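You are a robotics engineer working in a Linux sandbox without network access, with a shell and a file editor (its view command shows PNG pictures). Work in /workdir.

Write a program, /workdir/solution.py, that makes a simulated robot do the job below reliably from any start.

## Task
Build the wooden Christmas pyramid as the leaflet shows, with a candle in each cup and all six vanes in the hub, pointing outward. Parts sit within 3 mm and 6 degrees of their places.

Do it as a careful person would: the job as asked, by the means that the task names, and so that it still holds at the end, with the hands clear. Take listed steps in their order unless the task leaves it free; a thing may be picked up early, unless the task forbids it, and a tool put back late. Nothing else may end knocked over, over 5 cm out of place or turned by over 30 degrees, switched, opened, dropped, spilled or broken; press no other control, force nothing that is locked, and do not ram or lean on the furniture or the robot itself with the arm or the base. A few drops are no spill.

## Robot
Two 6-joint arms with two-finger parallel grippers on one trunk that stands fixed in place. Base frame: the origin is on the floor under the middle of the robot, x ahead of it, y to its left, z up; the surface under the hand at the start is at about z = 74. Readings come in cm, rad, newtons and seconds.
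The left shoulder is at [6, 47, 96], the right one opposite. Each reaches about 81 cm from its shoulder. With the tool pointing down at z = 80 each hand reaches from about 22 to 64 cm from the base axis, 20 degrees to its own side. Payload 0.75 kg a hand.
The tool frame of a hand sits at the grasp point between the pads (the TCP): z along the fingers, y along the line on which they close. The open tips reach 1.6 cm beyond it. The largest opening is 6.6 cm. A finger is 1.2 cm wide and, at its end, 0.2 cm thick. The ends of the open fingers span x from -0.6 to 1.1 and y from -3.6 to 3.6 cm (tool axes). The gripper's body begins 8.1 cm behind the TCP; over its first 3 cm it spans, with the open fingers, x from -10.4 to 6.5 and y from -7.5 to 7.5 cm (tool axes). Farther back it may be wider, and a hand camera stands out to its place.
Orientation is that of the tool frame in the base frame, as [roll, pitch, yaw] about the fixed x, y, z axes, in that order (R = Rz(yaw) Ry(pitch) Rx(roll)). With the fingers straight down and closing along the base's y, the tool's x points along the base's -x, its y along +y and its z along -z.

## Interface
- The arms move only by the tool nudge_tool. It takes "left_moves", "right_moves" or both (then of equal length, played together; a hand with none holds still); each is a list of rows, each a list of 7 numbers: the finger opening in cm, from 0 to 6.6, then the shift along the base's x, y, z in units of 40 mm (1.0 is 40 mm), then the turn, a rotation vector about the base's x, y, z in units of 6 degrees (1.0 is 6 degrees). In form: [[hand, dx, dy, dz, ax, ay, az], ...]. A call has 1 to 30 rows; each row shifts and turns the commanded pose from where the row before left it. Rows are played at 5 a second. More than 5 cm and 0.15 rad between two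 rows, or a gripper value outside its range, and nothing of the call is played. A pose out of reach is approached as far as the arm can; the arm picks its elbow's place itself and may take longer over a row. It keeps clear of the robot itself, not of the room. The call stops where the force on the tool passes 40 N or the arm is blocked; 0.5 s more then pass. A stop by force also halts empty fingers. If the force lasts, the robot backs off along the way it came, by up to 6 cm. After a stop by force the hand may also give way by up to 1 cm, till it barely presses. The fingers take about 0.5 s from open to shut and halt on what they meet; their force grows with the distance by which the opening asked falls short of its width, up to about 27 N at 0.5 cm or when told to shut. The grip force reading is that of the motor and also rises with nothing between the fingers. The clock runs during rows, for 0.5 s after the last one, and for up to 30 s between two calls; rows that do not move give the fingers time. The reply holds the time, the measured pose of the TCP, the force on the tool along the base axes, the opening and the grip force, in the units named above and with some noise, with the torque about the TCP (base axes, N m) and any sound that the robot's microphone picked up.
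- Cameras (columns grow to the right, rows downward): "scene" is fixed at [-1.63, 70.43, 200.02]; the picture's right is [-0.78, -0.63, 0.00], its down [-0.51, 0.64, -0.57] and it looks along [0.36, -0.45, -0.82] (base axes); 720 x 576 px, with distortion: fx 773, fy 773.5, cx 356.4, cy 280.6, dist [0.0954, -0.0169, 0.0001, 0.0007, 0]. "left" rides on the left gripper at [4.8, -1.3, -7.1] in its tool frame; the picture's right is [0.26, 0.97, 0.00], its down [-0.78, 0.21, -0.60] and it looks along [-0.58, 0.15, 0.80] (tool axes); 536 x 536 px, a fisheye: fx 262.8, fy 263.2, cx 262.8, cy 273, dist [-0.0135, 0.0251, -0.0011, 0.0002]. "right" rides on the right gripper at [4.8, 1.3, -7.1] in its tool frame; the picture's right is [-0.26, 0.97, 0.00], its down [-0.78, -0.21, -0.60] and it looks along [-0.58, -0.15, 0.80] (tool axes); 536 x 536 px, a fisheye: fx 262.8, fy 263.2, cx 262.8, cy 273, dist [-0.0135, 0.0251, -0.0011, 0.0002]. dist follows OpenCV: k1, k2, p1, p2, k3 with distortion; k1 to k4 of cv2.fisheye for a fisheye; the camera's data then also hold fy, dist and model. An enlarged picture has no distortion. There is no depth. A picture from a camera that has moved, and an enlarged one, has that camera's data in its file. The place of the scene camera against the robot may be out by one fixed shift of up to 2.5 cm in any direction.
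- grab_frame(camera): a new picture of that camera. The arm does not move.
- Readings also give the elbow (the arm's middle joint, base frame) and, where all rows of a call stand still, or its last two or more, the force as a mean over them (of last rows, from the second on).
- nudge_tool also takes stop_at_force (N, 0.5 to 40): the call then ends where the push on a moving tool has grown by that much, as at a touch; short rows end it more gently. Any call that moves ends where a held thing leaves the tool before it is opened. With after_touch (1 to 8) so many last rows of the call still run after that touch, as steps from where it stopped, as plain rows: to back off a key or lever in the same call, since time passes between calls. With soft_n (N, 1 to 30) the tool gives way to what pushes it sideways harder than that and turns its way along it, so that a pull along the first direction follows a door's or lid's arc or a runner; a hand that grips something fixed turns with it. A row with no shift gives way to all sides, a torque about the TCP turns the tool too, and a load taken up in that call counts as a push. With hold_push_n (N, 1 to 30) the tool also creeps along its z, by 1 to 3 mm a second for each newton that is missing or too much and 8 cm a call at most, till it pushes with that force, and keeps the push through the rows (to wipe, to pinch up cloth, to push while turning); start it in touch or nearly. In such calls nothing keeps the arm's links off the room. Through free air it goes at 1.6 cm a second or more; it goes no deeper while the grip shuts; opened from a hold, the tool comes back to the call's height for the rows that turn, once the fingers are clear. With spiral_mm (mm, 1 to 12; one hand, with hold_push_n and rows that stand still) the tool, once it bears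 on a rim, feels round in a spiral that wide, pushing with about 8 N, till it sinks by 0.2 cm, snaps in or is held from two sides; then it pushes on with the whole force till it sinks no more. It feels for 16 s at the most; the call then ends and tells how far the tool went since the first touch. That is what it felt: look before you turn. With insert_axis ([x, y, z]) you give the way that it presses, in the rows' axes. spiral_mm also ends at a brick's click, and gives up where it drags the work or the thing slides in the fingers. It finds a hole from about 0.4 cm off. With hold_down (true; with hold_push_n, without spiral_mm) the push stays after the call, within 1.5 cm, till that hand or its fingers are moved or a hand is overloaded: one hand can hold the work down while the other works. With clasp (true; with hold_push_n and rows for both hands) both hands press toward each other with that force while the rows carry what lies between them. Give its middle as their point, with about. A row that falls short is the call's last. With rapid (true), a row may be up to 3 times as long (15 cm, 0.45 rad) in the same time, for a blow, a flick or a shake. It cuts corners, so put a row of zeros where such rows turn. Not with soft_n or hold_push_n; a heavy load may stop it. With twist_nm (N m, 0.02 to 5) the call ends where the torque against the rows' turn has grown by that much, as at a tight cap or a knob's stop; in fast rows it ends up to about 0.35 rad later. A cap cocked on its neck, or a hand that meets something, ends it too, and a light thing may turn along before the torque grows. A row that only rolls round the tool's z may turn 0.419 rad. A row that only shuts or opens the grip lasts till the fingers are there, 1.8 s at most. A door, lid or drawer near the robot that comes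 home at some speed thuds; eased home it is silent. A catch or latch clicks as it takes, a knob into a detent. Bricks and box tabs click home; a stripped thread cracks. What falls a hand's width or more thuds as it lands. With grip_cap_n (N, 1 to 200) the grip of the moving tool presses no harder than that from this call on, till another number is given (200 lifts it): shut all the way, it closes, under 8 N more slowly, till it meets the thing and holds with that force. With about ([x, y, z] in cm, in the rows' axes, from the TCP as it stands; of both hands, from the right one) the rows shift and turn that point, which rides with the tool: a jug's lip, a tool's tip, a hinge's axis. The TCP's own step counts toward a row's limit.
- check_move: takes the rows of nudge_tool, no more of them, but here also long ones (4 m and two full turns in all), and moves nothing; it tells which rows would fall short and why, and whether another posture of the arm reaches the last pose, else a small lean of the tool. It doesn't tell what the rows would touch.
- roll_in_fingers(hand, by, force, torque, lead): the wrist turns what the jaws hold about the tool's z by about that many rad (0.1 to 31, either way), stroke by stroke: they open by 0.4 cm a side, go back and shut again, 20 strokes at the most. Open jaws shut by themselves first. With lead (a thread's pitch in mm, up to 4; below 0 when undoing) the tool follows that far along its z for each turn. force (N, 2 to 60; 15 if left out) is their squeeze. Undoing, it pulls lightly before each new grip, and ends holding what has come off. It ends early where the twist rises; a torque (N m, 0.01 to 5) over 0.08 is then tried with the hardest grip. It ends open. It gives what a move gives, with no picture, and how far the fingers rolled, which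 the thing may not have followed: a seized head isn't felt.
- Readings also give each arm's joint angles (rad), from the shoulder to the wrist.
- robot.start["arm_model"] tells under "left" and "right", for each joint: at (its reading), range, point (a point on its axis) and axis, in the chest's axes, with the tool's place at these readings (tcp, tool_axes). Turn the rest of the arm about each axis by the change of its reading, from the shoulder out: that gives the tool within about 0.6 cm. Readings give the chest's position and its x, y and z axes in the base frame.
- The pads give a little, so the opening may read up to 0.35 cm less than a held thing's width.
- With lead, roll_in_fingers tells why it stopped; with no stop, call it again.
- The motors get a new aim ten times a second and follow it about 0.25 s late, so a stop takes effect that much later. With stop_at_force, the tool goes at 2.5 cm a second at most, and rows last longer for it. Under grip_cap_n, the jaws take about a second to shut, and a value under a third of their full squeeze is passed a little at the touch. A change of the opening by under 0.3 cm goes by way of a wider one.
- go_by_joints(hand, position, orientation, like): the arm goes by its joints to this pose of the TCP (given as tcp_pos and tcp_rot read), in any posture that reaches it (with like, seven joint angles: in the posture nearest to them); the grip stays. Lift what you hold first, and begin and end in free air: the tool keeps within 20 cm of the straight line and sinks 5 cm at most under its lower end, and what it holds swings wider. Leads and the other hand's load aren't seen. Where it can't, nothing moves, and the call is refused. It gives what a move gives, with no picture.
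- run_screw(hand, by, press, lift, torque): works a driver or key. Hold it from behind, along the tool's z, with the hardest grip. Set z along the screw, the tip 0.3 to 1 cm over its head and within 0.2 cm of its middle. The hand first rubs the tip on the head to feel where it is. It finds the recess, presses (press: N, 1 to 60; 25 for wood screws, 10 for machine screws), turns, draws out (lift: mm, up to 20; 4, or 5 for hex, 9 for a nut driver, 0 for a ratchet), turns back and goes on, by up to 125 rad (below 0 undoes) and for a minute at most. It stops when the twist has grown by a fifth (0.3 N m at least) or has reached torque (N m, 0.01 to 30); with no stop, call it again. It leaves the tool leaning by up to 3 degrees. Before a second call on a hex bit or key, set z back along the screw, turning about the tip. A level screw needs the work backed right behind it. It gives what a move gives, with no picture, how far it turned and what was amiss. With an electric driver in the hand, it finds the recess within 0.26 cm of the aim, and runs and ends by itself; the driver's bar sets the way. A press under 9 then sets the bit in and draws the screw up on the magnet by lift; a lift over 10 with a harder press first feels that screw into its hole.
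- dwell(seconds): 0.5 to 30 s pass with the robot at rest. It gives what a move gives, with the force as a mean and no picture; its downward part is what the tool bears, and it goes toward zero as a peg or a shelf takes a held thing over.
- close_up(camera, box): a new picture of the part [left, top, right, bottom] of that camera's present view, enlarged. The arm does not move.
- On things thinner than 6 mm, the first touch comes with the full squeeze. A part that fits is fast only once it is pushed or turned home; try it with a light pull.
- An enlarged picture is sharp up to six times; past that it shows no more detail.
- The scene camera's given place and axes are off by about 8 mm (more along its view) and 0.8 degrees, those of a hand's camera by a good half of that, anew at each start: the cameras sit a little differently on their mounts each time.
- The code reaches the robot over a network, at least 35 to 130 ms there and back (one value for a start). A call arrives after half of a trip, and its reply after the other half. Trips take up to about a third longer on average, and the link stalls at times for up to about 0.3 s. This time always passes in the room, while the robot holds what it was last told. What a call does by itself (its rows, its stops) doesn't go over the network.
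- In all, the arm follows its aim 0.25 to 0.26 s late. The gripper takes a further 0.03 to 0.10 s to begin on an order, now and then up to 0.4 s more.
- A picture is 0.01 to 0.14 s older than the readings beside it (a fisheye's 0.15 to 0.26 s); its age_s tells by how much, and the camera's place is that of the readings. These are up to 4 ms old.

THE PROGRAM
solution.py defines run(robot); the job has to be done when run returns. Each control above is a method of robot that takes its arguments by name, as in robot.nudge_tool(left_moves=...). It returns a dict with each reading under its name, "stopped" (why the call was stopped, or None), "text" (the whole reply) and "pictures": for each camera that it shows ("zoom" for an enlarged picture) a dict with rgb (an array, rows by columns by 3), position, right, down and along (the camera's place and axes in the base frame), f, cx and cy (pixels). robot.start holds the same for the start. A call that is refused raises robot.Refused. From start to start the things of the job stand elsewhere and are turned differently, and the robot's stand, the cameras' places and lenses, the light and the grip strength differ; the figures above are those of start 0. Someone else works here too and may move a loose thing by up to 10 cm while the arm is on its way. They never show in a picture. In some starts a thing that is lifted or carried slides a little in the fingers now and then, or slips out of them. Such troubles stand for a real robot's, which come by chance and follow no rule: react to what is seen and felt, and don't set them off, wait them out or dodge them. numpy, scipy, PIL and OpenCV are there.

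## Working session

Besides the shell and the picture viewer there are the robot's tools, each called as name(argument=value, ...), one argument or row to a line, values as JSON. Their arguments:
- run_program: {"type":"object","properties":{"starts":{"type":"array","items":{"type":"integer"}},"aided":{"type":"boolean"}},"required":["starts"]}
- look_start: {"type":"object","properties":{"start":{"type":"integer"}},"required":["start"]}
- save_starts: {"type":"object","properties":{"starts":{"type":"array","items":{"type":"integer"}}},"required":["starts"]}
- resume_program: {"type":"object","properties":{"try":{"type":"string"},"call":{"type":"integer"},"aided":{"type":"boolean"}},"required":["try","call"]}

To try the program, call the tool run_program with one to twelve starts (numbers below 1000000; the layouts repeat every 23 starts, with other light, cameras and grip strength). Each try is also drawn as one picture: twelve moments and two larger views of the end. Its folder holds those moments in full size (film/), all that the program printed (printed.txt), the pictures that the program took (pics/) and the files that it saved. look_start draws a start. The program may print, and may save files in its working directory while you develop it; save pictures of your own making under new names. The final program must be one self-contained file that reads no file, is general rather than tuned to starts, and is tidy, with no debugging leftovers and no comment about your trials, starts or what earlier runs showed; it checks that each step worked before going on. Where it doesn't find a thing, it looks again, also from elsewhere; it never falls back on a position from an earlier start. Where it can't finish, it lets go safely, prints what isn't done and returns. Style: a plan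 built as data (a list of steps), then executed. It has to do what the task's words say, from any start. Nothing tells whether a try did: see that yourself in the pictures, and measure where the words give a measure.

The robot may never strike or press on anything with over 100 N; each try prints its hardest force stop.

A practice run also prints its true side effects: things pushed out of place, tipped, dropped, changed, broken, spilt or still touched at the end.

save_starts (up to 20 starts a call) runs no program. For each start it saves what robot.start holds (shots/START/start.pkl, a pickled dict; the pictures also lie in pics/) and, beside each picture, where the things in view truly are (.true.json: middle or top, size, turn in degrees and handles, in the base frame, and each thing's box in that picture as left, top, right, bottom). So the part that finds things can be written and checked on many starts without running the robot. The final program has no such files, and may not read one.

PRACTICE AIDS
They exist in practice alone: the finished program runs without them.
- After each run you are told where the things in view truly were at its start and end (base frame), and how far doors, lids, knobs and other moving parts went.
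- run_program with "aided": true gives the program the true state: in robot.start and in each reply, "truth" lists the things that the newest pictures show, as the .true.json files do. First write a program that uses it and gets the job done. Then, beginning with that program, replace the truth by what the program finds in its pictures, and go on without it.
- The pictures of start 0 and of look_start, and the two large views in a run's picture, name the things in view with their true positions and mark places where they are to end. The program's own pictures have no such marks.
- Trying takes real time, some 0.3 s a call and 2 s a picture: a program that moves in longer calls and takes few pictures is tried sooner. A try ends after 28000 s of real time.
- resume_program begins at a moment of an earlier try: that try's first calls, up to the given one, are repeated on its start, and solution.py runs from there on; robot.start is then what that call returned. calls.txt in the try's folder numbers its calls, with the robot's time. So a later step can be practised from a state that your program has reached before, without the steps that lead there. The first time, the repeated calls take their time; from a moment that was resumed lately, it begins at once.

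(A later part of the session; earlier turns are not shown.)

run_program(
  starts=[50,56,58,59,61,62,63,64,65,66,67,49],
  aided=true,
)

```text
start 50: the program ran to its end; ended at 1677 s after 1149 calls; force stops 0; side effects: none; picture: runs/026_start50/film.png
truly, at the start (base frame, cm): pyramid base middle [48.3, 2.4, 83.0], turned -90.0 degrees; small red candle middle [39.4, 40.8, 78.1], turned -96.0 degrees; small red candle middle [39.0, 36.9, 78.1], turned -96.0 degrees; small red candle middle [38.5, 32.9, 78.1], turned -96.0 degrees; small red candle middle [38.1, 28.9, 78.1], turned -96.0 degrees; carousel spindle middle [57.7, 42.9, 83.9], turned -80.0 degrees; turned fir middle [48.1, 21.7, 78.0], turned 7.0 degrees; red crossbar middle [58.7, 24.7, 74.6], turned 110.0 degrees; fan hub middle [61.0, -15.7, 76.6], turned -171.0 degrees; fan vane middle [31.4, 16.3, 75.0], turned -130.0 degrees; fan vane middle [32.3, -9.2, 76.0], turned 98.0 degrees; fan vane middle [32.4, -49.7, 75.0], turned 138.0 degrees; fan vane middle [48.0, -27.1, 75.0], turned -11.0 degrees; fan vane middle [33.5, -24.0, 76.6], turned -4.0 degrees; fan vane middle [49.8, -43.6, 75.0], turned -31.0 degrees; candle block middle [38.8, 34.9, 75.0], turned -96.0 degrees
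truly, at the end (base frame, cm): pyramid base middle [48.3, 2.4, 83.0], turned -90.0 degrees; small red candle middle [54.9, -4.1, 79.8], turned 165.0 degrees; small red candle middle [41.8, 8.9, 79.8], turned -104.0 degrees; small red candle middle [41.9, -4.2, 79.8], turned 15.0 degrees; small red candle middle [54.8, 9.0, 79.8], turned 89.0 degrees; carousel spindle middle [48.3, 2.4, 86.1], turned 136.0 degrees; turned fir middle [48.4, 2.4, 82.6], turned 126.0 degrees; red crossbar middle [48.4, 2.5, 91.1], turned 90.0 degrees; fan hub middle [48.3, 2.4, 95.8], turned 87.0 degrees; fan vane middle [41.9, 6.4, 95.5], turned 149.0 degrees; fan vane middle [48.0, -5.2, 95.5], turned -92.0 degrees; fan vane middle [48.7, 10.0, 95.5], turned 87.0 degrees; fan vane middle [54.6, -1.7, 95.5], turned -33.0 degrees; fan vane middle [41.5, -1.0, 95.5], turned -153.0 degrees; fan vane middle [55.0, 5.8, 95.5], turned 27.0 degrees; candle block middle [38.7, 34.9, 75.0], turned -97.0 degrees
The pyramid is built.

start 56: the program ran to its end; ended at 1822 s after 1261 calls; force stops 0; side effects: none; picture: runs/026_start56/film.png
truly, at the start (base frame, cm): pyramid base middle [54.8, 9.0, 83.0], turned -90.0 degrees; small red candle middle [36.2, 43.8, 78.1], turned -92.0 degrees; small red candle middle [36.0, 39.8, 78.1], turned -92.0 degrees; small red candle middle [35.8, 35.8, 78.1], turned -92.0 degrees; small red candle middle [35.7, 31.8, 78.1], turned -92.0 degrees; carousel spindle middle [35.4, 55.7, 83.9], turned -81.0 degrees; turned fir middle [38.4, 24.0, 78.0], turned -42.0 degrees; red crossbar middle [54.4, 30.0, 74.6], turned -18.0 degrees; fan hub middle [60.0, -13.9, 76.6], turned 137.0 degrees; fan vane middle [32.2, -4.8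, 75.0], turned -99.0 degrees; fan vane middle [37.6, 7.6, 75.0], turned -47.0 degrees; fan vane middle [41.9, -18.5, 76.6], turned 0.0 degrees; fan vane middle [54.0, -36.6, 75.0], turned -110.0 degrees; fan vane middle [41.8, -28.5, 76.6], turned 0.0 degrees; fan vane middle [30.6, -28.5, 75.0], turned 79.0 degrees; vane block middle [37.7, -21.0, 75.3], turned -90.0 degrees
truly, at the end (base frame, cm): pyramid base middle [54.8, 9.0, 83.0], turned -89.0 degrees; small red candle middle [48.2, 15.4, 79.8], turned -162.0 degrees; small red candle middle [61.4, 2.6, 79.8], turned -140.0 degrees; small red candle middle [48.4, 2.5, 79.8], turned -60.0 degrees; small red candle middle [61.3, 15.6, 79.8], turned 135.0 degrees; carousel spindle middle [54.8, 9.0, 86.1], turned 18.0 degrees; turned fir middle [54.8, 9.0, 82.6], turned -125.0 degrees; red crossbar middle [54.8, 9.0, 91.1], turned 91.0 degrees; fan hub middle [54.9, 9.0, 95.8], turned -22.0 degrees; fan vane middle [55.9, 1.5, 95.5], turned -82.0 degrees; fan vane middle [54.0, 16.6, 95.5], turned 96.0 degrees; fan vane middle [47.8, 11.7, 95.5], turned 160.0 degrees; fan vane middle [61.9, 6.1, 95.5], turned -22.0 degrees; fan vane middle [48.9, 4.4, 95.5], turned -142.0 degrees; fan vane middle [60.9, 13.6, 95.5], turned 37.0 degrees; candle block middle [36.1, 37.8, 75.0], turned -93.0 degrees
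The pyramid is built.

start 58: the program ran to its end; ended at 1657 s after 1173 calls; force stops 0; side effects: none; picture: runs/026_start58/film.png
truly, at the start (base frame, cm): pyramid base middle [50.2, 2.2, 83.0], turned -100.0 degrees; small red candle middle [34.3, 36.8, 78.1], turned -87.0 degrees; small red candle middle [34.5, 32.8, 78.1], turned -87.0 degrees; small red candle middle [34.7, 28.8, 78.1], turned -87.0 degrees; small red candle middle [34.9, 24.8, 78.1], turned -87.0 degrees; carousel spindle middle [46.4, 41.3, 83.9], turned 80.0 degrees; turned fir middle [43.3, 22.7, 78.0], turned 42.0 degrees; red crossbar middle [73.9, 32.3, 74.6], turned -40.0 degrees; fan hub middle [54.8, -20.3, 76.6], turned 129.0 degrees; fan vane middle [42.0, -13.9, 75.0], turned -31.0 degrees; fan vane middle [31.4, -31.2, 75.0], turned -106.0 degrees; fan vane middle [65.3, -20.1, 75.0], turned 89.0 degrees; fan vane middle [41.2, -31.5, 76.6], turned 0.0 degrees; fan vane middle [54.5, -38.5, 75.0], turned 159.0 degrees; fan vane middle [55.5, -53.7, 75.0], turned 24.0 degrees; vane block middle [37.0, -29.0, 75.3], turned -90.0 degrees
truly, at the end (base frame, cm): pyramid base middle [50.2, 2.2, 83.0], turned -100.0 degrees; small red candle middle [57.8, 7.5, 79.8], turned -53.0 degrees; small red candle middle [42.7, -3.2, 79.8], turned 97.0 degrees; small red candle middle [55.6, -5.3, 79.8], turned -118.0 degrees; small red candle middle [44.9, 9.7, 79.8], turned -69.0 degrees; carousel spindle middle [50.2, 2.2, 86.1], turned -49.0 degrees; turned fir middle [50.2, 2.2, 82.6], turned -52.0 degrees; red crossbar middle [50.3, 2.2, 91.1], turned -100.0 degrees; fan hub middle [50.2, 2.2, 95.8], turned -101.0 degrees; fan vane middle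 [51.7, 9.6, 95.5], turned 77.0 degrees; fan vane middle [44.4, 7.1, 95.5], turned 139.0 degrees; fan vane middle [48.8, -5.3, 95.5], turned -101.0 degrees; fan vane middle [43.0, -0.3, 95.5], turned -161.0 degrees; fan vane middle [57.4, 4.6, 95.5], turned 19.0 degrees; fan vane middle [55.9, -2.8, 95.5], turned -41.0 degrees; candle block middle [34.6, 30.8, 75.0], turned -87.0 degrees
The pyramid is built.

start 59: the program ran to its end; ended at 2194 s after 1396 calls; force stops 0; side effects: none; picture: runs/026_start59/film.png
truly, at the start (base frame, cm): pyramid base middle [55.5, -1.4, 83.0], turned 106.0 degrees; small red candle middle [33.7, 28.2, 78.1], turned -83.0 degrees; small red candle middle [34.1, 24.2, 78.1], turned -83.0 degrees; small red candle middle [34.6, 20.2, 78.1], turned -83.0 degrees; small red candle middle [35.0, 16.2, 78.1], turned -83.0 degrees; carousel spindle middle [65.6, 33.2, 83.4], turned -29.0 degrees; turned fir middle [36.7, -2.7, 78.0], turned 6.0 degrees; red crossbar middle [62.3, 16.8, 74.6], turned 10.0 degrees; fan hub middle [63.1, -25.6, 76.6], turned 24.0 degrees; fan vane middle [47.0, -27.7, 75.0], turned 75.0 degrees; fan vane middle [35.4, -17.5, 75.0], turned 59.0 degrees; fan vane middle [40.0, -57.2, 75.0], turned -162.0 degrees; fan vane middle [64.3, -38.4, 75.0], turned -46.0 degrees; fan vane middle [46.2, -44.1, 75.0], turned 80.0 degrees; fan vane middle [54.1, -41.1, 75.0], turned -93.0 degrees; candle block middle [34.3, 22.2, 75.0], turned -83.0 degrees
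truly, at the end (base frame, cm): pyramid base middle [51.5, -0.9, 83.0], turned 84.0 degrees; small red candle middle [57.3, -8.0, 79.8], turned -129.0 degrees; small red candle middle [58.6, 4.9, 79.8], turned -66.0 degrees; small red candle middle [44.4, -6.7, 79.8], turned 18.0 degrees; small red candle middle [45.6, 6.2, 79.8], turned -98.0 degrees; carousel spindle middle [51.5, -0.9, 86.1], turned -70.0 degrees; turned fir middle [51.5, -0.9, 82.6], turned -118.0 degrees; red crossbar middle [51.5, -1.0, 91.1], turned -96.0 degrees; fan hub middle [51.5, -0.9, 95.8], turned 139.0 degrees; fan vane middle [50.1, -8.4, 95.5], turned -101.0 degrees; fan vane middle [45.8, 4.0, 95.5], turned 139.0 degrees; fan vane middle [44.3, -3.2, 95.5], turned -163.0 degrees; fan vane middle [52.9, 6.5, 95.5], turned 79.0 degrees; fan vane middle [57.2, -5.9, 95.5], turned -41.0 degrees; fan vane middle [58.7, 1.5, 95.5], turned 18.0 degrees; vane block middle [37.1, -32.3, 75.3], turned -99.0 degrees
Setback: the right arm stopped in row 9 (right hand): the held thing left the tool; the commanded pose is now the measured one
Setback: the hub is not where it was
Setback: the right arm stopped in row 4 (right hand): the held thing left the tool; the commanded pose is now the measured one
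Setback: the vane is not where it was
The pyramid is built.

start 61: the program ran to its end; ended at 1704 s after 1127 calls; force stops 0; side effects: none; picture: runs/026_start61/film.png
truly, at the start (base frame, cm): pyramid base middle [54.4, 6.8, 83.0], turned 1.0 degrees; small red candle middle [35.3, 42.2, 78.1], turned -83.0 degrees; small red candle middle [35.7, 38.3, 78.1], turned -83.0 degrees; small red candle middle [36.2, 34.3, 78.1], turned -83.0 degrees; small red candle middle [36.6, 30.3, 78.1], turned -83.0 degrees; carousel spindle middle [69.5, 44.1, 83.9], turned -14.0 degrees; turned fir middle [55.8, 26.3, 78.0], turned 130.0 degrees; red crossbar middle [71.2, 28.2, 74.6], turned -48.0 degrees; fan hub middle [54.2, -16.5, 76.6], turned -66.0 degrees; fan vane middle [37.2, -3.5, 75.0], turned -132.0 degrees; fan vane middle [34.8, 16.9, 75.0], turned 165.0 degrees; fan vane middle [42.7, -29.3, 75.0], turned 85.0 degrees; fan vane middle [54.1, -40.1, 75.0], turned -9.0 degrees; fan vane middle [32.2, -22.6, 75.0], turned -98.0 degrees; fan vane middle [54.0, -35.8, 75.0], turned 172.0 degrees; vane block middle [37.0, -24.0, 75.3], turned -90.0 degrees
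truly, at the end (base frame, cm): pyramid base middle [52.2, 6.7, 83.0], turned -10.0 degrees; small red candle middle [57.5, -0.8, 79.8], turned -10.0 degrees; small red candle middle [59.7, 12.0, 79.8], turned 156.0 degrees; small red candle middle [46.9, 14.2, 79.8], turned -84.0 degrees; small red candle middle [44.7, 1.3, 79.8], turned 110.0 degrees; carousel spindle middle [52.2, 6.7, 86.1], turned -45.0 degrees; turned fir middle [52.3, 6.7, 82.6], turned 136.0 degrees; red crossbar middle [52.2, 6.6, 91.1], turned -10.0 degrees; fan hub middle [52.2, 6.7, 95.8], turned 129.0 degrees; fan vane middle [57.0, 0.8, 95.5], turned -51.0 degrees; fan vane middle [54.9, 13.7, 95.5], turned 69.0 degrees; fan vane middle [59.7, 7.8, 95.5], turned 9.0 degrees; fan vane middle [47.4, 12.6, 95.5], turned 129.0 degrees; fan vane middle [49.5, -0.4, 95.5], turned -110.0 degrees; fan vane middle [44.7, 5.3, 95.5], turned -169.0 degrees; candle block middle [36.1, 36.2, 75.0], turned -84.0 degrees
Setback: the left arm stopped in row 10 (left hand): the held thing left the tool; the commanded pose is now the measured one
Setback: the vane has moved
The pyramid is built.

start 62: the program ran to its end; ended at 1515 s after 1090 calls; force stops 0; side effects: none; picture: runs/026_start62/film.png
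truly, at the start (base frame, cm): pyramid base middle [47.0, 5.0, 83.0], turned -90.0 degrees; small red candle middle [27.3, 33.6, 78.1], turned -82.0 degrees; small red candle middle [27.9, 29.7, 78.1], turned -82.0 degrees; small red candle middle [28.4, 25.7, 78.1], turned -82.0 degrees; small red candle middle [29.0, 21.8, 78.1], turned -82.0 degrees; carousel spindle middle [40.2, 24.2, 83.9], turned -150.0 degrees; turned fir middle [63.6, 12.7, 78.0], turned 80.0 degrees; red crossbar middle [67.2, 33.2, 74.6], turned 17.0 degrees; fan hub middle [57.9, -19.6, 76.6], turned 51.0 degrees; fan vane middle [30.1, 1.9, 75.0], turned -137.0 degrees; fan vane middle [46.8, -13.8, 75.0], turned -82.0 degrees; fan vane middle [62.1, -31.8, 75.0], turned -36.0 degrees; fan vane middle [35.4, -25.0, 76.6], turned 2.0 degrees; fan vane middle [48.5, -32.8, 75.0], turned -30.0 degrees; fan vane middle [35.7, -35.0, 76.6], turned 2.0 degrees; candle block middle [28.1, 27.7, 75.0], turned -82.0 degrees
truly, at the end (base frame, cm): pyramid base middle [47.2, 4.8, 83.0], turned -90.0 degrees; small red candle middle [40.7, 11.3, 79.8], turned -93.0 degrees; small red candle middle [53.7, 11.3, 79.8], turned 61.0 degrees; small red candle middle [53.6, -1.6, 79.8], turned -73.0 degrees; small red candle middle [40.6, -1.6, 79.8], turned -150.0 degrees; carousel spindle middle [47.2, 4.8, 86.1], turned -147.0 degrees; turned fir middle [47.2, 4.8, 82.6], turned 118.0 degrees; red crossbar middle [47.2, 4.9, 91.1], turned -90.0 degrees; fan hub middle [47.2, 4.8, 95.8], turned -43.0 degrees; fan vane middle [39.9, 2.6, 95.5], turned -163.0 degrees; fan vane middle [41.7, 10.0, 95.5], turned 137.0 degrees; fan vane middle [49.1, 12.1, 95.5], turned 74.0 degrees; fan vane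 middle [45.4, -2.6, 95.5], turned -103.0 degrees; fan vane middle [54.5, 6.9, 95.5], turned 16.0 degrees; fan vane middle [52.7, -0.4, 95.5], turned -43.0 degrees; candle block middle [28.3, 27.6, 75.0], turned -81.0 degrees
The pyramid is built.

start 63: the program ran to its end; ended at 1944 s after 1336 calls; force stops 0; side effects: none; picture: runs/026_start63/film.png
truly, at the start (base frame, cm): pyramid base middle [59.5, 6.6, 83.0], turned 89.0 degrees; small red candle middle [39.5, 41.6, 78.1], turned -86.0 degrees; small red candle middle [39.8, 37.6, 78.1], turned -86.0 degrees; small red candle middle [40.1, 33.7, 78.1], turned -86.0 degrees; small red candle middle [40.4, 29.7, 78.1], turned -86.0 degrees; carousel spindle middle [50.5, 35.0, 84.4], turned -98.0 degrees; turned fir middle [58.2, 23.2, 78.0], turned -99.0 degrees; red crossbar middle [66.7, 34.4, 74.6], turned -89.0 degrees; fan hub middle [63.0, -12.2, 76.6], turned 170.0 degrees; fan vane middle [49.2, -12.6, 76.6], turned -3.0 degrees; fan vane middle [51.7, -22.2, 75.0], turned -10.0 degrees; fan vane middle [38.0, -18.1, 75.0], turned -101.0 degrees; fan vane middle [72.8, -29.6, 75.0], turned 169.0 degrees; fan vane middle [38.1, 6.5, 75.0], turned 51.0 degrees; fan vane middle [47.7, -47.2, 75.0], turned -128.0 degrees; vane block middle [44.3, -24.9, 75.3], turned -93.0 degrees
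truly, at the end (base frame, cm): pyramid base middle [52.7, 1.0, 83.0], turned 84.0 degrees; small red candle middle [58.4, -6.1, 79.8], turned -96.0 degrees; small red candle middle [59.9, 6.7, 79.8], turned -66.0 degrees; small red candle middle [45.5, -4.7, 79.8], turned 144.0 degrees; small red candle middle [47.0, 8.3, 79.8], turned -83.0 degrees; carousel spindle middle [52.7, 1.1, 86.1], turned 166.0 degrees; turned fir middle [52.7, 1.1, 82.6], turned -106.0 degrees; red crossbar middle [52.7, 1.0, 91.1], turned -96.0 degrees; fan hub middle [52.7, 1.1, 95.8], turned 9.0 degrees; fan vane middle [47.8, 7.0, 95.5], turned 129.0 degrees; fan vane middle [45.2, -0.3, 95.5], turned -168.0 degrees; fan vane middle [50.0, -6.0, 95.5], turned -111.0 degrees; fan vane middle [57.5, -4.7, 95.5], turned -51.0 degrees; fan vane middle [55.4, 8.2, 95.5], turned 69.0 degrees; fan vane middle [60.1, 2.4, 95.5], turned 9.0 degrees; candle block middle [39.9, 35.7, 75.0], turned -86.0 degrees
The pyramid is built.

start 64: the program ran to its end; ended at 1633 s after 1131 calls; force stops 0; side effects: none; picture: runs/026_start64/film.png
truly, at the start (base frame, cm): pyramid base middle [52.0, -5.0, 83.0], turned -90.0 degrees; small red candle middle [34.9, 28.7, 78.1], turned -90.0 degrees; small red candle middle [35.0, 24.7, 78.1], turned -90.0 degrees; small red candle middle [35.0, 20.7, 78.1], turned -90.0 degrees; small red candle middle [35.0, 16.7, 78.1], turned -90.0 degrees; carousel spindle middle [49.7, 33.5, 83.4], turned 138.0 degrees; turned fir middle [36.0, 2.2, 78.0], turned -19.0 degrees; red crossbar middle [65.8, 16.1, 74.6], turned 142.0 degrees; fan hub middle [61.9, -24.2, 76.6], turned -158.0 degrees; fan vane middle [40.1,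 -21.4, 76.6], turned 13.0 degrees; fan vane middle [41.2, -26.3, 76.6], turned 13.0 degrees; fan vane middle [60.2, -40.2, 75.0], turned 33.0 degrees; fan vane middle [43.4, -36.0, 76.6], turned 13.0 degrees; fan vane middle [33.6, -8.4, 75.0], turned 18.0 degrees; fan vane middle [37.5, -55.0, 75.0], turned 136.0 degrees; vane block middle [38.8, -34.5, 75.3], turned -77.0 degrees
truly, at the end (base frame, cm): pyramid base middle [52.0, -5.0, 83.0], turned -90.0 degrees; small red candle middle [45.6, 1.5, 79.8], turned -45.0 degrees; small red candle middle [58.6, -11.5, 79.8], turned -108.0 degrees; small red candle middle [45.6, -11.5, 79.8], turned 124.0 degrees; small red candle middle [58.6, 1.5, 79.8], turned 134.0 degrees; carousel spindle middle [52.1, -5.0, 86.1], turned 120.0 degrees; turned fir middle [52.1, -5.0, 82.6], turned -118.0 degrees; red crossbar middle [52.1, -5.0, 91.1], turned 90.0 degrees; fan hub middle [52.0, -5.0, 95.8], turned 70.0 degrees; fan vane middle [44.5, -6.2, 95.5], turned -172.0 degrees; fan vane middle [47.1, 0.8, 95.5], turned 130.0 degrees; fan vane middle [59.5, -3.7, 95.5], turned 10.0 degrees; fan vane middle [49.4, -12.2, 95.5], turned -110.0 degrees; fan vane middle [54.6, 2.1, 95.5], turned 70.0 degrees; fan vane middle [56.9, -10.8, 95.5], turned -50.0 degrees; vane block middle [38.6, -34.5, 75.3], turned -77.0 degrees
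Setback: the spindle is not where it was
The pyramid is built.

start 65: the program ran to its end; ended at 2169 s after 1338 calls; force stops 0; side effects: none; picture: runs/026_start65/film.png
truly, at the start (base frame, cm): pyramid base middle [56.5, 1.6, 83.0], turned -114.0 degrees; small red candle middle [34.4, 27.4, 78.1], turned -92.0 degrees; small red candle middle [34.3, 23.4, 78.1], turned -92.0 degrees; small red candle middle [34.2, 19.4, 78.1], turned -92.0 degrees; small red candle middle [34.1, 15.4, 78.1], turned -92.0 degrees; carousel spindle middle [65.5, 34.7, 83.4], turned -60.0 degrees; turned fir middle [36.1, 7.4, 78.0], turned -179.0 degrees; red crossbar middle [44.7, 30.4, 74.6], turned -83.0 degrees; fan hub middle [57.0, -20.6, 76.6], turned 88.0 degrees; fan vane middle [32.1, -7.0, 75.0], turned 152.0 degrees; fan vane middle [41.2, -21.5, 76.6], turned 0.0 degrees; fan vane middle [47.0, -33.2, 75.0], turned 53.0 degrees; fan vane middle [66.4, -32.1, 75.0], turned 111.0 degrees; fan vane middle [30.1, -24.8, 75.0], turned 81.0 degrees; fan vane middle [44.7, -48.0, 75.0], turned -168.0 degrees; candle block middle [34.2, 21.4, 75.0], turned -92.0 degrees
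truly, at the end (base frame, cm): pyramid base middle [50.8, 0.0, 83.0], turned -85.0 degrees; small red candle middle [43.7, 5.8, 79.8], turned -55.0 degrees; small red candle middle [45.0, -7.1, 79.8], turned 126.0 degrees; small red candle middle [57.9, -5.9, 79.8], turned -145.0 degrees; small red candle middle [56.7, 7.0, 79.8], turned -10.0 degrees; carousel spindle middle [50.8, -0.1, 86.1], turned -126.0 degrees; turned fir middle [50.8, -0.1, 82.6], turned -73.0 degrees; red crossbar middle [50.9, -0.1, 91.1], turned -85.0 degrees; fan hub middle [50.8, 0.0, 95.8], turned -147.0 degrees; fan vane middle [57.2, 4.0, 95.5], turned 31.0 degrees; fan vane middle [50.6, 7.6, 95.5], turned 90.0 degrees; fan vane middle [44.4, -4.1, 95.5], turned -147.0 degrees; fan vane middle [51.1, -7.6, 95.5], turned -87.0 degrees; fan vane middle [44.1, 3.5, 95.5], turned 153.0 degrees; fan vane middle [57.5, -3.5, 95.5], turned -27.0 degrees; vane block middle [36.9, -29.1, 75.3], turned -90.0 degrees
Setback: the jaws missed the vane
Setback: the jaws missed the vane
Setback: the vane is not where it was
The pyramid is built.

start 66: the program ran to its end; ended at 1866 s after 1243 calls; force stops 0; side effects: none; picture: runs/026_start66/film.png
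truly, at the start (base frame, cm): pyramid base middle [54.0, -0.8, 83.0], turned -8.0 degrees; small red candle middle [34.5, 28.3, 78.1], turned -73.0 degrees; small red candle middle [35.7, 24.5, 78.1], turned -73.0 degrees; small red candle middle [36.9, 20.7, 78.1], turned -73.0 degrees; small red candle middle [38.1, 16.9, 78.1], turned -73.0 degrees; carousel spindle middle [56.9, 42.6, 83.4], turned 111.0 degrees; turned fir middle [48.9, 21.1, 78.0], turned -47.0 degrees; red crossbar middle [69.4, 27.4, 74.6], turned 100.0 degrees; fan hub middle [58.7, -22.9, 76.6], turned 164.0 degrees; fan vane middle [32.8, -13.9, 75.0], turned -154.0 degrees; fan vane middle [61.1, -38.3, 75.0], turned 78.0 degrees; fan vane middle [43.7, -57.4, 75.0], turned 167.0 degrees; fan vane middle [45.7, -23.1, 75.0], turned 72.0 degrees; fan vane middle [34.6, -3.0, 75.0], turned 39.0 degrees; fan vane middle [54.1, -37.3, 75.0], turned -128.0 degrees; candle block middle [36.3, 22.6, 75.0], turned -73.0 degrees
truly, at the end (base frame, cm): pyramid base middle [54.1, -0.9, 83.0], turned -8.0 degrees; small red candle middle [61.4, 4.7, 79.8], turned 8.0 degrees; small red candle middle [59.6, -8.2, 79.8], turned -98.0 degrees; small red candle middle [46.7, -6.4, 79.8], turned 52.0 degrees; small red candle middle [48.6, 6.5, 79.8], turned -83.0 degrees; carousel spindle middle [54.1, -0.9, 86.1], turned -60.0 degrees; turned fir middle [54.1, -0.9, 82.6], turned -178.0 degrees; red crossbar middle [54.1, -0.9, 91.1], turned 172.0 degrees; fan hub middle [54.1, -0.9, 95.8], turned -159.0 degrees; fan vane middle [48.2, 3.8, 95.5], turned 141.0 degrees; fan vane middle [61.2, 1.7, 95.5], turned 21.0 degrees; fan vane middle [47.0, -3.5, 95.5], turned -161.0 degrees; fan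 vane middle [60.0, -5.7, 95.5], turned -39.0 degrees; fan vane middle [52.9, -8.4, 95.5], turned -99.0 degrees; fan vane middle [55.2, 6.6, 95.5], turned 82.0 degrees; vane block middle [37.0, -29.0, 75.3], turned -90.0 degrees
Setback: the left arm stopped in row 11 (left hand): the held thing left the tool; the commanded pose is now the measured one
The pyramid is built.

start 67: the program ran to its end; ended at 1475 s after 1028 calls; force stops 0; side effects: none; picture: runs/026_start67/film.png
truly, at the start (base frame, cm): pyramid base middle [49.8, -5.7, 83.0], turned 80.0 degrees; small red candle middle [34.0, 30.8, 78.1], turned -94.0 degrees; small red candle middle [33.8, 26.8, 78.1], turned -94.0 degrees; small red candle middle [33.5, 22.8, 78.1], turned -94.0 degrees; small red candle middle [33.2, 18.8, 78.1], turned -94.0 degrees; carousel spindle middle [47.4, 25.5, 84.4], turned -96.0 degrees; turned fir middle [39.2, 39.4, 78.0], turned -53.0 degrees; red crossbar middle [53.8, 16.6, 74.6], turned 178.0 degrees; fan hub middle [30.4, -12.1, 76.6], turned 85.0 degrees; fan vane middle [25.5, -27.8, 75.0], turned 87.0 degrees; fan vane middle [30.5, 1.7, 75.0], turned -62.0 degrees; fan vane middle [53.9, -57.6, 75.0], turned -129.0 degrees; fan vane middle [41.0, -41.9, 75.0], turned -178.0 degrees; fan vane middle [50.8, -25.6, 75.0], turned 100.0 degrees; fan vane middle [28.1, -48.5, 75.0], turned -92.0 degrees; candle block middle [33.6, 24.8, 75.0], turned -94.0 degrees
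truly, at the end (base frame, cm): pyramid base middle [49.8, -5.7, 83.0], turned 80.0 degrees; small red candle middle [55.1, -13.2, 79.8], turned -115.0 degrees; small red candle middle [57.4, -0.5, 79.8], turned 110.0 degrees; small red candle middle [44.6, 1.9, 79.8], turned -55.0 degrees; small red candle middle [42.3, -10.9, 79.8], turned 140.0 degrees; carousel spindle middle [49.8, -5.7, 86.1], turned -5.0 degrees; turned fir middle [49.9, -5.7, 82.6], turned 66.0 degrees; red crossbar middle [49.9, -5.7, 91.1], turned 80.0 degrees; fan hub middle [49.7, -5.7, 95.8], turned -12.0 degrees; fan vane middle [25.5, -27.8, 75.0], turned 87.0 degrees; fan vane middle [44.6, -11.3, 95.3], turned -132.0 degrees; fan vane middle [47.4, 1.5, 95.4], turned 108.0 degrees; fan vane middle [41.0, -41.9, 75.0], turned -178.0 degrees; fan vane middle [50.8, -25.6, 75.0], turned 100.0 degrees; fan vane middle [28.1, -48.5, 75.0], turned -92.0 degrees; vane block middle [32.0, -34.0, 75.3], turned -90.0 degrees
Setback: the spindle is not where it was
Setback: the vane has moved
Setback: the vane has moved
Setback: the vane has moved
Setback: the vane has moved
Setback: the vane has moved
Setback: the vane has moved
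Setback: the vane has moved
Setback: the vane has moved
Setback: the vane has moved
Setback: the vane has moved
Setback: the vane has moved
Setback: the vane has moved
Setback: the vane has moved
Setback: the vane has moved
Setback: the vane has moved
Setback: the vane has moved
Setback: the vane has moved
Setback: the vane has moved
Setback: the vane has moved
Setback: the vane has moved
Setback: the vane has moved
Setback: the vane has moved
Setback: the vane has moved
Setback: the vane has moved
Setback: the vane has moved
Not done: vane 3 in the hub, vane 4 in the hub, vane 5 in the hub, vane 6 in the hub

start 49: the program ran to its end; ended at 1951 s after 1323 calls; force stops 0; side effects: none; picture: runs/026_start49/film.png
truly, at the start (base frame, cm): pyramid base middle [59.5, 11.7, 83.0], turned -103.0 degrees; small red candle middle [39.1, 44.3, 78.1], turned -95.0 degrees; small red candle middle [38.8, 40.3, 78.1], turned -95.0 degrees; small red candle middle [38.5, 36.3, 78.1], turned -95.0 degrees; small red candle middle [38.2, 32.3, 78.1], turned -95.0 degrees; carousel spindle middle [49.9, 52.9, 83.9], turned -22.0 degrees; turned fir middle [41.2, 9.0, 78.0], turned -88.0 degrees; red crossbar middle [57.0, 30.5, 74.6], turned -18.0 degrees; fan hub middle [58.3, -21.9, 76.6], turned -70.0 degrees; fan vane middle [56.2, -13.3, 75.0], turned 174.0 degrees; fan vane middle [44.5, -5.6, 76.6], turned 0.0 degrees; fan vane middle [44.4, -10.6, 76.6], turned 0.0 degrees; fan vane middle [48.2, -25.4, 75.0], turned -83.0 degrees; fan vane middle [60.7, -35.7, 75.0], turned -52.0 degrees; fan vane middle [47.0, -43.7, 75.0], turned -124.0 degrees; vane block middle [40.2, -13.1, 75.3], turned -90.0 degrees
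truly, at the end (base frame, cm): pyramid base middle [56.2, 12.0, 83.0], turned -112.0 degrees; small red candle middle [59.7, 3.5, 79.8], turned -98.0 degrees; small red candle middle [52.7, 20.5, 79.8], turned -71.0 degrees; small red candle middle [47.7, 8.5, 79.8], turned -85.0 degrees; small red candle middle [64.7, 15.5, 79.8], turned 113.0 degrees; carousel spindle middle [56.2, 12.0, 86.1], turned 70.0 degrees; turned fir middle [56.3, 12.0, 82.6], turned -102.0 degrees; red crossbar middle [56.3, 12.0, 91.1], turned -112.0 degrees; fan hub middle [56.2, 12.0, 95.8], turned 48.0 degrees; fan vane middle [61.4, 17.6, 95.5], turned 47.0 degrees; fan vane middle [54.1, 19.3, 95.5], turned 105.0 degrees; fan vane middle [48.8, 13.6, 95.5], turned 168.0 degrees; fan vane middle [51.1, 6.4, 95.5], turned -132.0 degrees; fan vane middle [58.5, 4.8, 95.5], turned -72.0 degrees; fan vane middle [63.6, 10.4, 95.5], turned -12.0 degrees; candle block middle [38.8, 38.4, 75.0], turned -96.0 degrees
The pyramid is built.
```

```bash
cd /workdir && ls && cat lg.sh rg.sh && ls -d tries/026* 2>/dev/null | head -20; wc -l src/*.py
```

```text
a.png
all23.txt
b.sh
bak
build.py
dev
lay.py
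lg.sh
m.png
m0.jpg
m0.png
m1.jpg
m1.png
mont.py
pics
rg.sh
runs
sh.py
shots
solution.py
src
start0
sur.sh
#!/bin/bash
# lg.sh RUN[_START] [pattern] [width]
for d in /workdir/runs/${1/_/_start}$([[ $1 == *_* ]] || echo '_*'); do echo "## $(basename $d)"; grep -E "${2:-==|PRINT|SOUND|END|Error}" $d/log.txt | sed -e 's/ q \[.*\] t/ t/' -e '/END/!s/ t [0-9.]*\( real.*\)\?$//' -e 's/est \[[^]]*\] tilt [0-9]* //' -e 's/skew 0//' -e 's/PRINT Setback: the/!/' -e 's/stopped: stopped in.*left the tool.*/LEFT TOOL/' -e 's/  */ /g' -e 's/== //' | cut -c1-${3:-130} | paste -sd' ' ; done
#!/bin/bash
# rg.sh RUN_START from to [width]
awk -F'[][]' -v a=$2 -v b=$3 '$2+0>=a && $2+0<=b' /workdir/runs/${1/_/_start}/log.txt | sed -e 's/  */ /g' -e 's/look [0-9]* /look /' | cut -c1-${4:-130}
    21 src/00_head.py
    89 src/10_geometry.py
   178 src/20_shape.py
    62 src/30_parts.py
    40 src/32_steps.py
    74 src/35_kin.py
    81 src/37_body.py
   120 src/40_view.py
   192 src/45_belief.py
   136 src/55_arm.py
    99 src/60_cell.py
    87 src/65_route.py
   168 src/70_search.py
   112 src/72_survey.py
    76 src/74_grips.py
   161 src/76_transfer.py
   128 src/78_look.py
   252 src/80_skills.py
   165 src/85_shove.py
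   155 src/90_run.py
  2396 total
```

```bash
cd /workdir && cat src/80_skills.py
```

```text
# ---------------------------------------------------------------- handling parts

EMPTY = 0.05


def approach(arm, goal, thing):
    """Come down to a pose near a thing, with a look on the way whether it is still there."""
    space, load = Space(arm), arm.cargo

    def awkwardness(above):
        way = [blend(goal, above, share) for share in (0.3, 0.6, 1)]
        return strain(arm.hand, np.array(way)).max() / 3 - sum(space.room(T, arm.opening, load, 3.0) for T in way)

    if apart(arm.T, goal) > 12:
        travel(arm, min((shifted(goal, 9 * unit(Z - back * goal[:3, 2])) for back in (0.6, 0, 2, 9)), key=awkwardness))
        expected = thing.T
        sight([arm], [thing], jolt=2.0)
        if apart(expected, thing.T) > 3:
            raise Setback(f"the {thing.kind} has moved")
        glance(arm)
    travel(arm, goal)


def close_on(arm, grip, thing, hold, skewed=False):
    """Close the jaws on a thing; hold is the tool's pose in the thing's axes."""
    arm.opening = grip.gape
    thing.failures.append((arm, grip.T))
    approach(arm, backed(thing.T @ hold), thing)
    sight([arm], [thing])
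    if norm(arm.miss(backed(thing.T @ hold))) > 1.5 or apart(arm.T, backed(thing.T @ hold)) > 9:
        raise Setback(f"the {thing.kind} has moved")
    arm.glide(backed(thing.T @ hold, 2.2))
    sight([arm], [thing])
    arm.glide(thing.T @ hold, 0.5, False)
    arm.settle(thing.T @ hold, 0.1)
    thing.handled = thing.shape.portable
    for opening, rise in ((1.35, 0), (0.95, 0.2), (0.55, 0.4), (0.15, 0.5)) if skewed else ():
        arm.opening = grip.width + opening
        with suppress(Setback):
            arm.glide(shifted(thing.T @ hold, rise * (thing.kind == "vane") * Z), free=False)
    arm.jaws(0)
    if arm.width < EMPTY or not skewed and abs(arm.width + 0.13 - grip.width) > 0.4:
        let_go(arm, grip.gape)
        sight([arm], [thing], jolt=2.0)
        raise Setback(f"the jaws missed the {thing.kind}")
    thing.failures.pop()


def grasp(leg, thing, hold):
    arm, grip = leg.arm, leg.grip
    skewed = leg.action == "pick" and is_turned(grip.skew)
    close_on(arm, grip, thing, hold, skewed)
    thing.put(arm, arm.T @ inverse(grip.T if skewed else hold), np.array([0.15, 0.06, 0.15]) * (1 + 2 * skewed),
              np.array([0.02, 0.04, 0.02]) * (1 + 3 * skewed), arm.T @ pose(p=PINCH))
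    thing.grip, thing.seat = grip, None


def let_go(arm, gape):
    """Ease off, open the jaws and draw back."""
    arm.follow([arm.T], False)
    arm.jaws(arm.width + 0.5)
    arm.opening = max(arm.opening, gape)
    arm.glide(backed(arm.T), 0.7)


def lift_clear(arm, least):
    """Raise the held part until it is free of whatever it was in or on."""
    thing = arm.held
    for height in np.arange(least, SPINDLE_LENGTH, 0.5):
        body = [(thing.shape, shifted(thing.T, height * Z))]
        if min(clearance(body, arm.cell.bodies([thing]), 1.0), headroom(body)) > 0.6:
            if height:
                arm.glide(shifted(arm.T, height * Z), 0.5)
            return


def pick(leg, thing):
    park(leg.arm.partner)
    grasp(leg, thing, inverse(thing.T) @ leg.tool)
    lift_clear(leg.arm, LIFT)
    sight([leg.arm], [thing])


def hand_over(leg, thing):
    hold = inverse(leg.tool @ thing.local) @ leg.target.tool
    park(leg.arm.partner)
    travel(leg.arm, leg.tool)
    sight([leg.arm], [thing])
    grasp(leg.target, thing, hold)
    let_go(leg.arm, leg.grip.gape)
    sight([leg.arm, leg.target.arm], [thing])


def lower(arm, tool_at, height, to, step):
    """Go down in steps, each of which is also the most that the hand presses; tell whether it got there."""
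    stalls = 0
    while height() > to and stalls < 2:
        before = height()
        aim = max(before - step, to - 0.35)
        arm.glide(tool_at(aim), 0.15 + step / 8, False)
        stalls = stalls + 1 if before - height() < 0.22 * (before - aim) else 0
    return height() <= to


def set_down(leg, thing):
    arm = leg.arm
    park(arm.partner)
    travel(arm, shifted(leg.tool, LIFT * Z))
    glance(arm)
    arm.cell.track(thing, arm.cell.picture(arm, place(thing.T, thing.shape.corners)), 1.0)
    lowest = headroom([(thing.shape, leg.tool @ thing.local), *finger_bodies(leg.tool, arm.width)])
    down = shifted(leg.tool, -lowest * Z)
    arm.glide(shifted(down, 1.0 * Z), 0.6)
    lower(arm, lambda h: shifted(down, h * Z), lambda: -arm.miss(down)[2], -0.5, 0.35)
    thing.grip = None
    thing.lay(on_table(thing.shape, thing.T, 1), 0.8 if is_turned(leg.grip.slant) else 0.2)
    let_go(arm, leg.grip.gape)
    sight([arm], [thing], jolt=2.0)


def put_aside(arm):
    """Lay the held part on a free spot, as nearly upright as the arm allows."""
    thing, space, options = arm.held, Space(arm, partner=False), []
    for spot in free_spots(arm.cell, thing, *ON_TABLE, 5.0, 600):
        lean = turn(RANDOM.normal(0, RANDOM.choice([0, 0.3, 1.5]), 3))
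        T = pose(lean @ about_z(RANDOM.uniform(-np.pi, np.pi))) @ thing.shape.rests[0]
        T = shifted(T, (spot - place(T, thing.shape.middle)) * [1, 1, 0] - headroom([(thing.shape, T)]) * Z)
        tool = T @ inverse(thing.local)
        cost = strain(arm.hand, np.array([tool, backed(tool), shifted(tool, LIFT * Z)])).max()
        if cost < np.inf:
            room = clearance([(thing.shape, T)], space.obstacles, space.room(tool, thing.grip.gape, limit=1.0))
            options.append((cost + 5 * norm(turn_vector(lean)) - 8 * room, tool))
    if not options:
        raise Setback(f"no place to lay the {thing.kind} down")
    set_down(Leg("lay", arm, thing.grip, min(options, key=lambda option: option[0])[1], None), thing)


class Insertion:
    """Takes a held part into its seat, watched by the other hand."""

    def __init__(self, leg, thing):
        self.arm, self.seat, self.thing = leg.arm, leg.target, thing
        self.home = inverse(self.seat.host.T) @ leg.tool @ thing.local
        self.tip = thing.shape.low[2] * Z
        self.guides = self.arm.cell.all("spindle") if thing.kind in ("fir", "crossbar", "hub") else []
        self.eyes, self.probe = [self.arm], np.zeros(3)

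    def part_at(self, height):
        """The part's pose so high above its seat; at the spindle's top it follows the spindle's lean."""
        T = self.seat.host.T @ self.home @ pose(p=height * Z + self.probe)
        for spindle in self.guides:
            off = unplace(T, place(spindle.T, SPINDLE_LENGTH * Z)) * [1, 1, 0] + self.probe
            T = T @ pose(p=off * ramp(self.seat.mouths[0] - height, 3.0, 1.0))
        return T

    def tool_at(self, height):
        return self.part_at(height) @ inverse(self.thing.local)

    def height(self):
        return unplace(self.seat.T, place(self.thing.T, self.tip))[2] - self.tip[2]

    def offset(self):
        """How far the part's tip lies beside its way in."""
        return norm(place(self.part_at(self.height()), self.tip) - place(self.thing.T, self.tip))

    def around(self, height, radius):
        return place(self.part_at(height), self.tip + radius * ring(8))

    def post_watch(self):
        """Bring the other hand's camera to where it sees the last mouth from a new side."""
        arm, mouths = self.arm, self.seat.mouths
        way = [self.tool_at(height) for height in np.arange(0, mouths[0] + 2, 4)] + [backed(self.tool_at(0))]
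        if go_and_watch(arm.partner, self.around(mouths[-1] + 0.3, 1.2),
                        others=[eye.camera.T[:3, 3] for eye in self.eyes],
                        keep_off=[body for T in way for body in arm_bodies(arm.hand, T, WIDE)]):
            self.eyes = [arm, arm.partner]

    def look(self, mouth):
        points = np.vstack([place(self.thing.T, self.thing.shape.corners), self.around(mouth - 2, 3)])
        if self.seat.host.shape.portable:
            points = np.vstack([points, place(self.seat.host.T, self.seat.host.shape.corners)])
        points = points[norm(points - place(self.part_at(mouth), self.tip), axis=1) < 9.5]
        sight(self.eyes, [self.seat.host, self.thing, *self.guides], points)
        if self.offset() > 2.5 or slack(joints_for(self.arm.hand, self.tool_at(mouth))) < -0.05:
            raise Setback(f"the {self.thing.kind} is far from its way in")

    def line_up(self, mouth, above):
        """Hover over the mouth, then sink towards it in shrinking steps, in which no joint has to turn back."""
        for _ in range(3):
            self.arm.settle(self.tool_at(mouth + above), 0.2)
            self.look(mouth)
            if self.offset() < 0.4 and above < 1.5:
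                break
            above = 1.0
        for _ in range(9):
            above = self.height() - mouth
            if above < 0.14 or above < 0.4 and self.offset() < 0.05:
                break
            self.arm.glide(self.tool_at(mouth + 0.6 * above))

    def enter(self, mouth):
        for attempt in range(7):
            if attempt:
                self.arm.glide(shifted(self.arm.T, (mouth + 1.2 - self.height()) * Z), 0.5)
            if attempt in (2, 5):
                self.post_watch()
            self.probe = 0.1 * ring(4)[attempt % 4] * (attempt > 2)
            self.line_up(mouth, 1.0 if attempt else 2.0)
            if lower(self.arm, self.tool_at, self.height, mouth - 0.6, 0.35 + 0.04 * attempt):
                return
        raise Setback(f"the {self.thing.kind} does not go in")

    def run(self):
        self.thing.failures.append((self.arm, self.thing.grip.T))
        park(self.arm.partner)
        approach(self.arm, self.tool_at(self.seat.mouths[0] + 2), self.seat.host)
        self.post_watch()
        for mouth in self.seat.mouths:
            lower(self.arm, self.tool_at, self.height, mouth + 2.4, 4)
            self.enter(mouth)
        self.finish()

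    def finish(self):
        """Push the part down until it stops, let go and check."""
        arm, thing, host = self.arm, self.thing, self.seat.host
        lower(arm, self.tool_at, self.height, 1.2, 4)
        lower(arm, self.tool_at, self.height, -1.5, 0.45)
        if abs(self.height()) > 0.3:
            self.look(min(self.seat.mouths[-1], 3))
            lower(arm, self.tool_at, self.height, -1.5, 0.45)
        if self.height() > max(1.0, self.seat.mouths[-1] / 7) or self.offset() > 0.8:
            raise Setback(f"the {thing.kind} sticks on its way in")
        gape, thing.grip, thing.seat = thing.grip.gape, None, self.seat
        thing.put(host, host.T @ self.home, [0.04, 0.04, 0.3], 2.5 * thing.shape.play, thing.T)
        let_go(arm, gape)
        sight(self.eyes, [thing, host], place(thing.T, thing.shape.corners))
        confirm_seat(arm.cell, thing)


def press_home(cell, thing):
    """Take hold of a part that stands proud and push it down; pulling it out could lift its host."""
    thing.nudges += 1
    _, leg = Transfer(cell, thing, [thing.seat]).seating()
    if leg and not leg.arm.held:
        park(leg.arm.partner)
        grasp(leg, thing, inverse(thing.T) @ shifted(leg.tool, gap(thing.seat.T, thing.T)[0]))
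        Insertion(leg, thing).finish()


ACTIONS = {"pick": pick, "pass": hand_over, "lay": set_down, "seat": lambda leg, thing: Insertion(leg, thing).run()}
```

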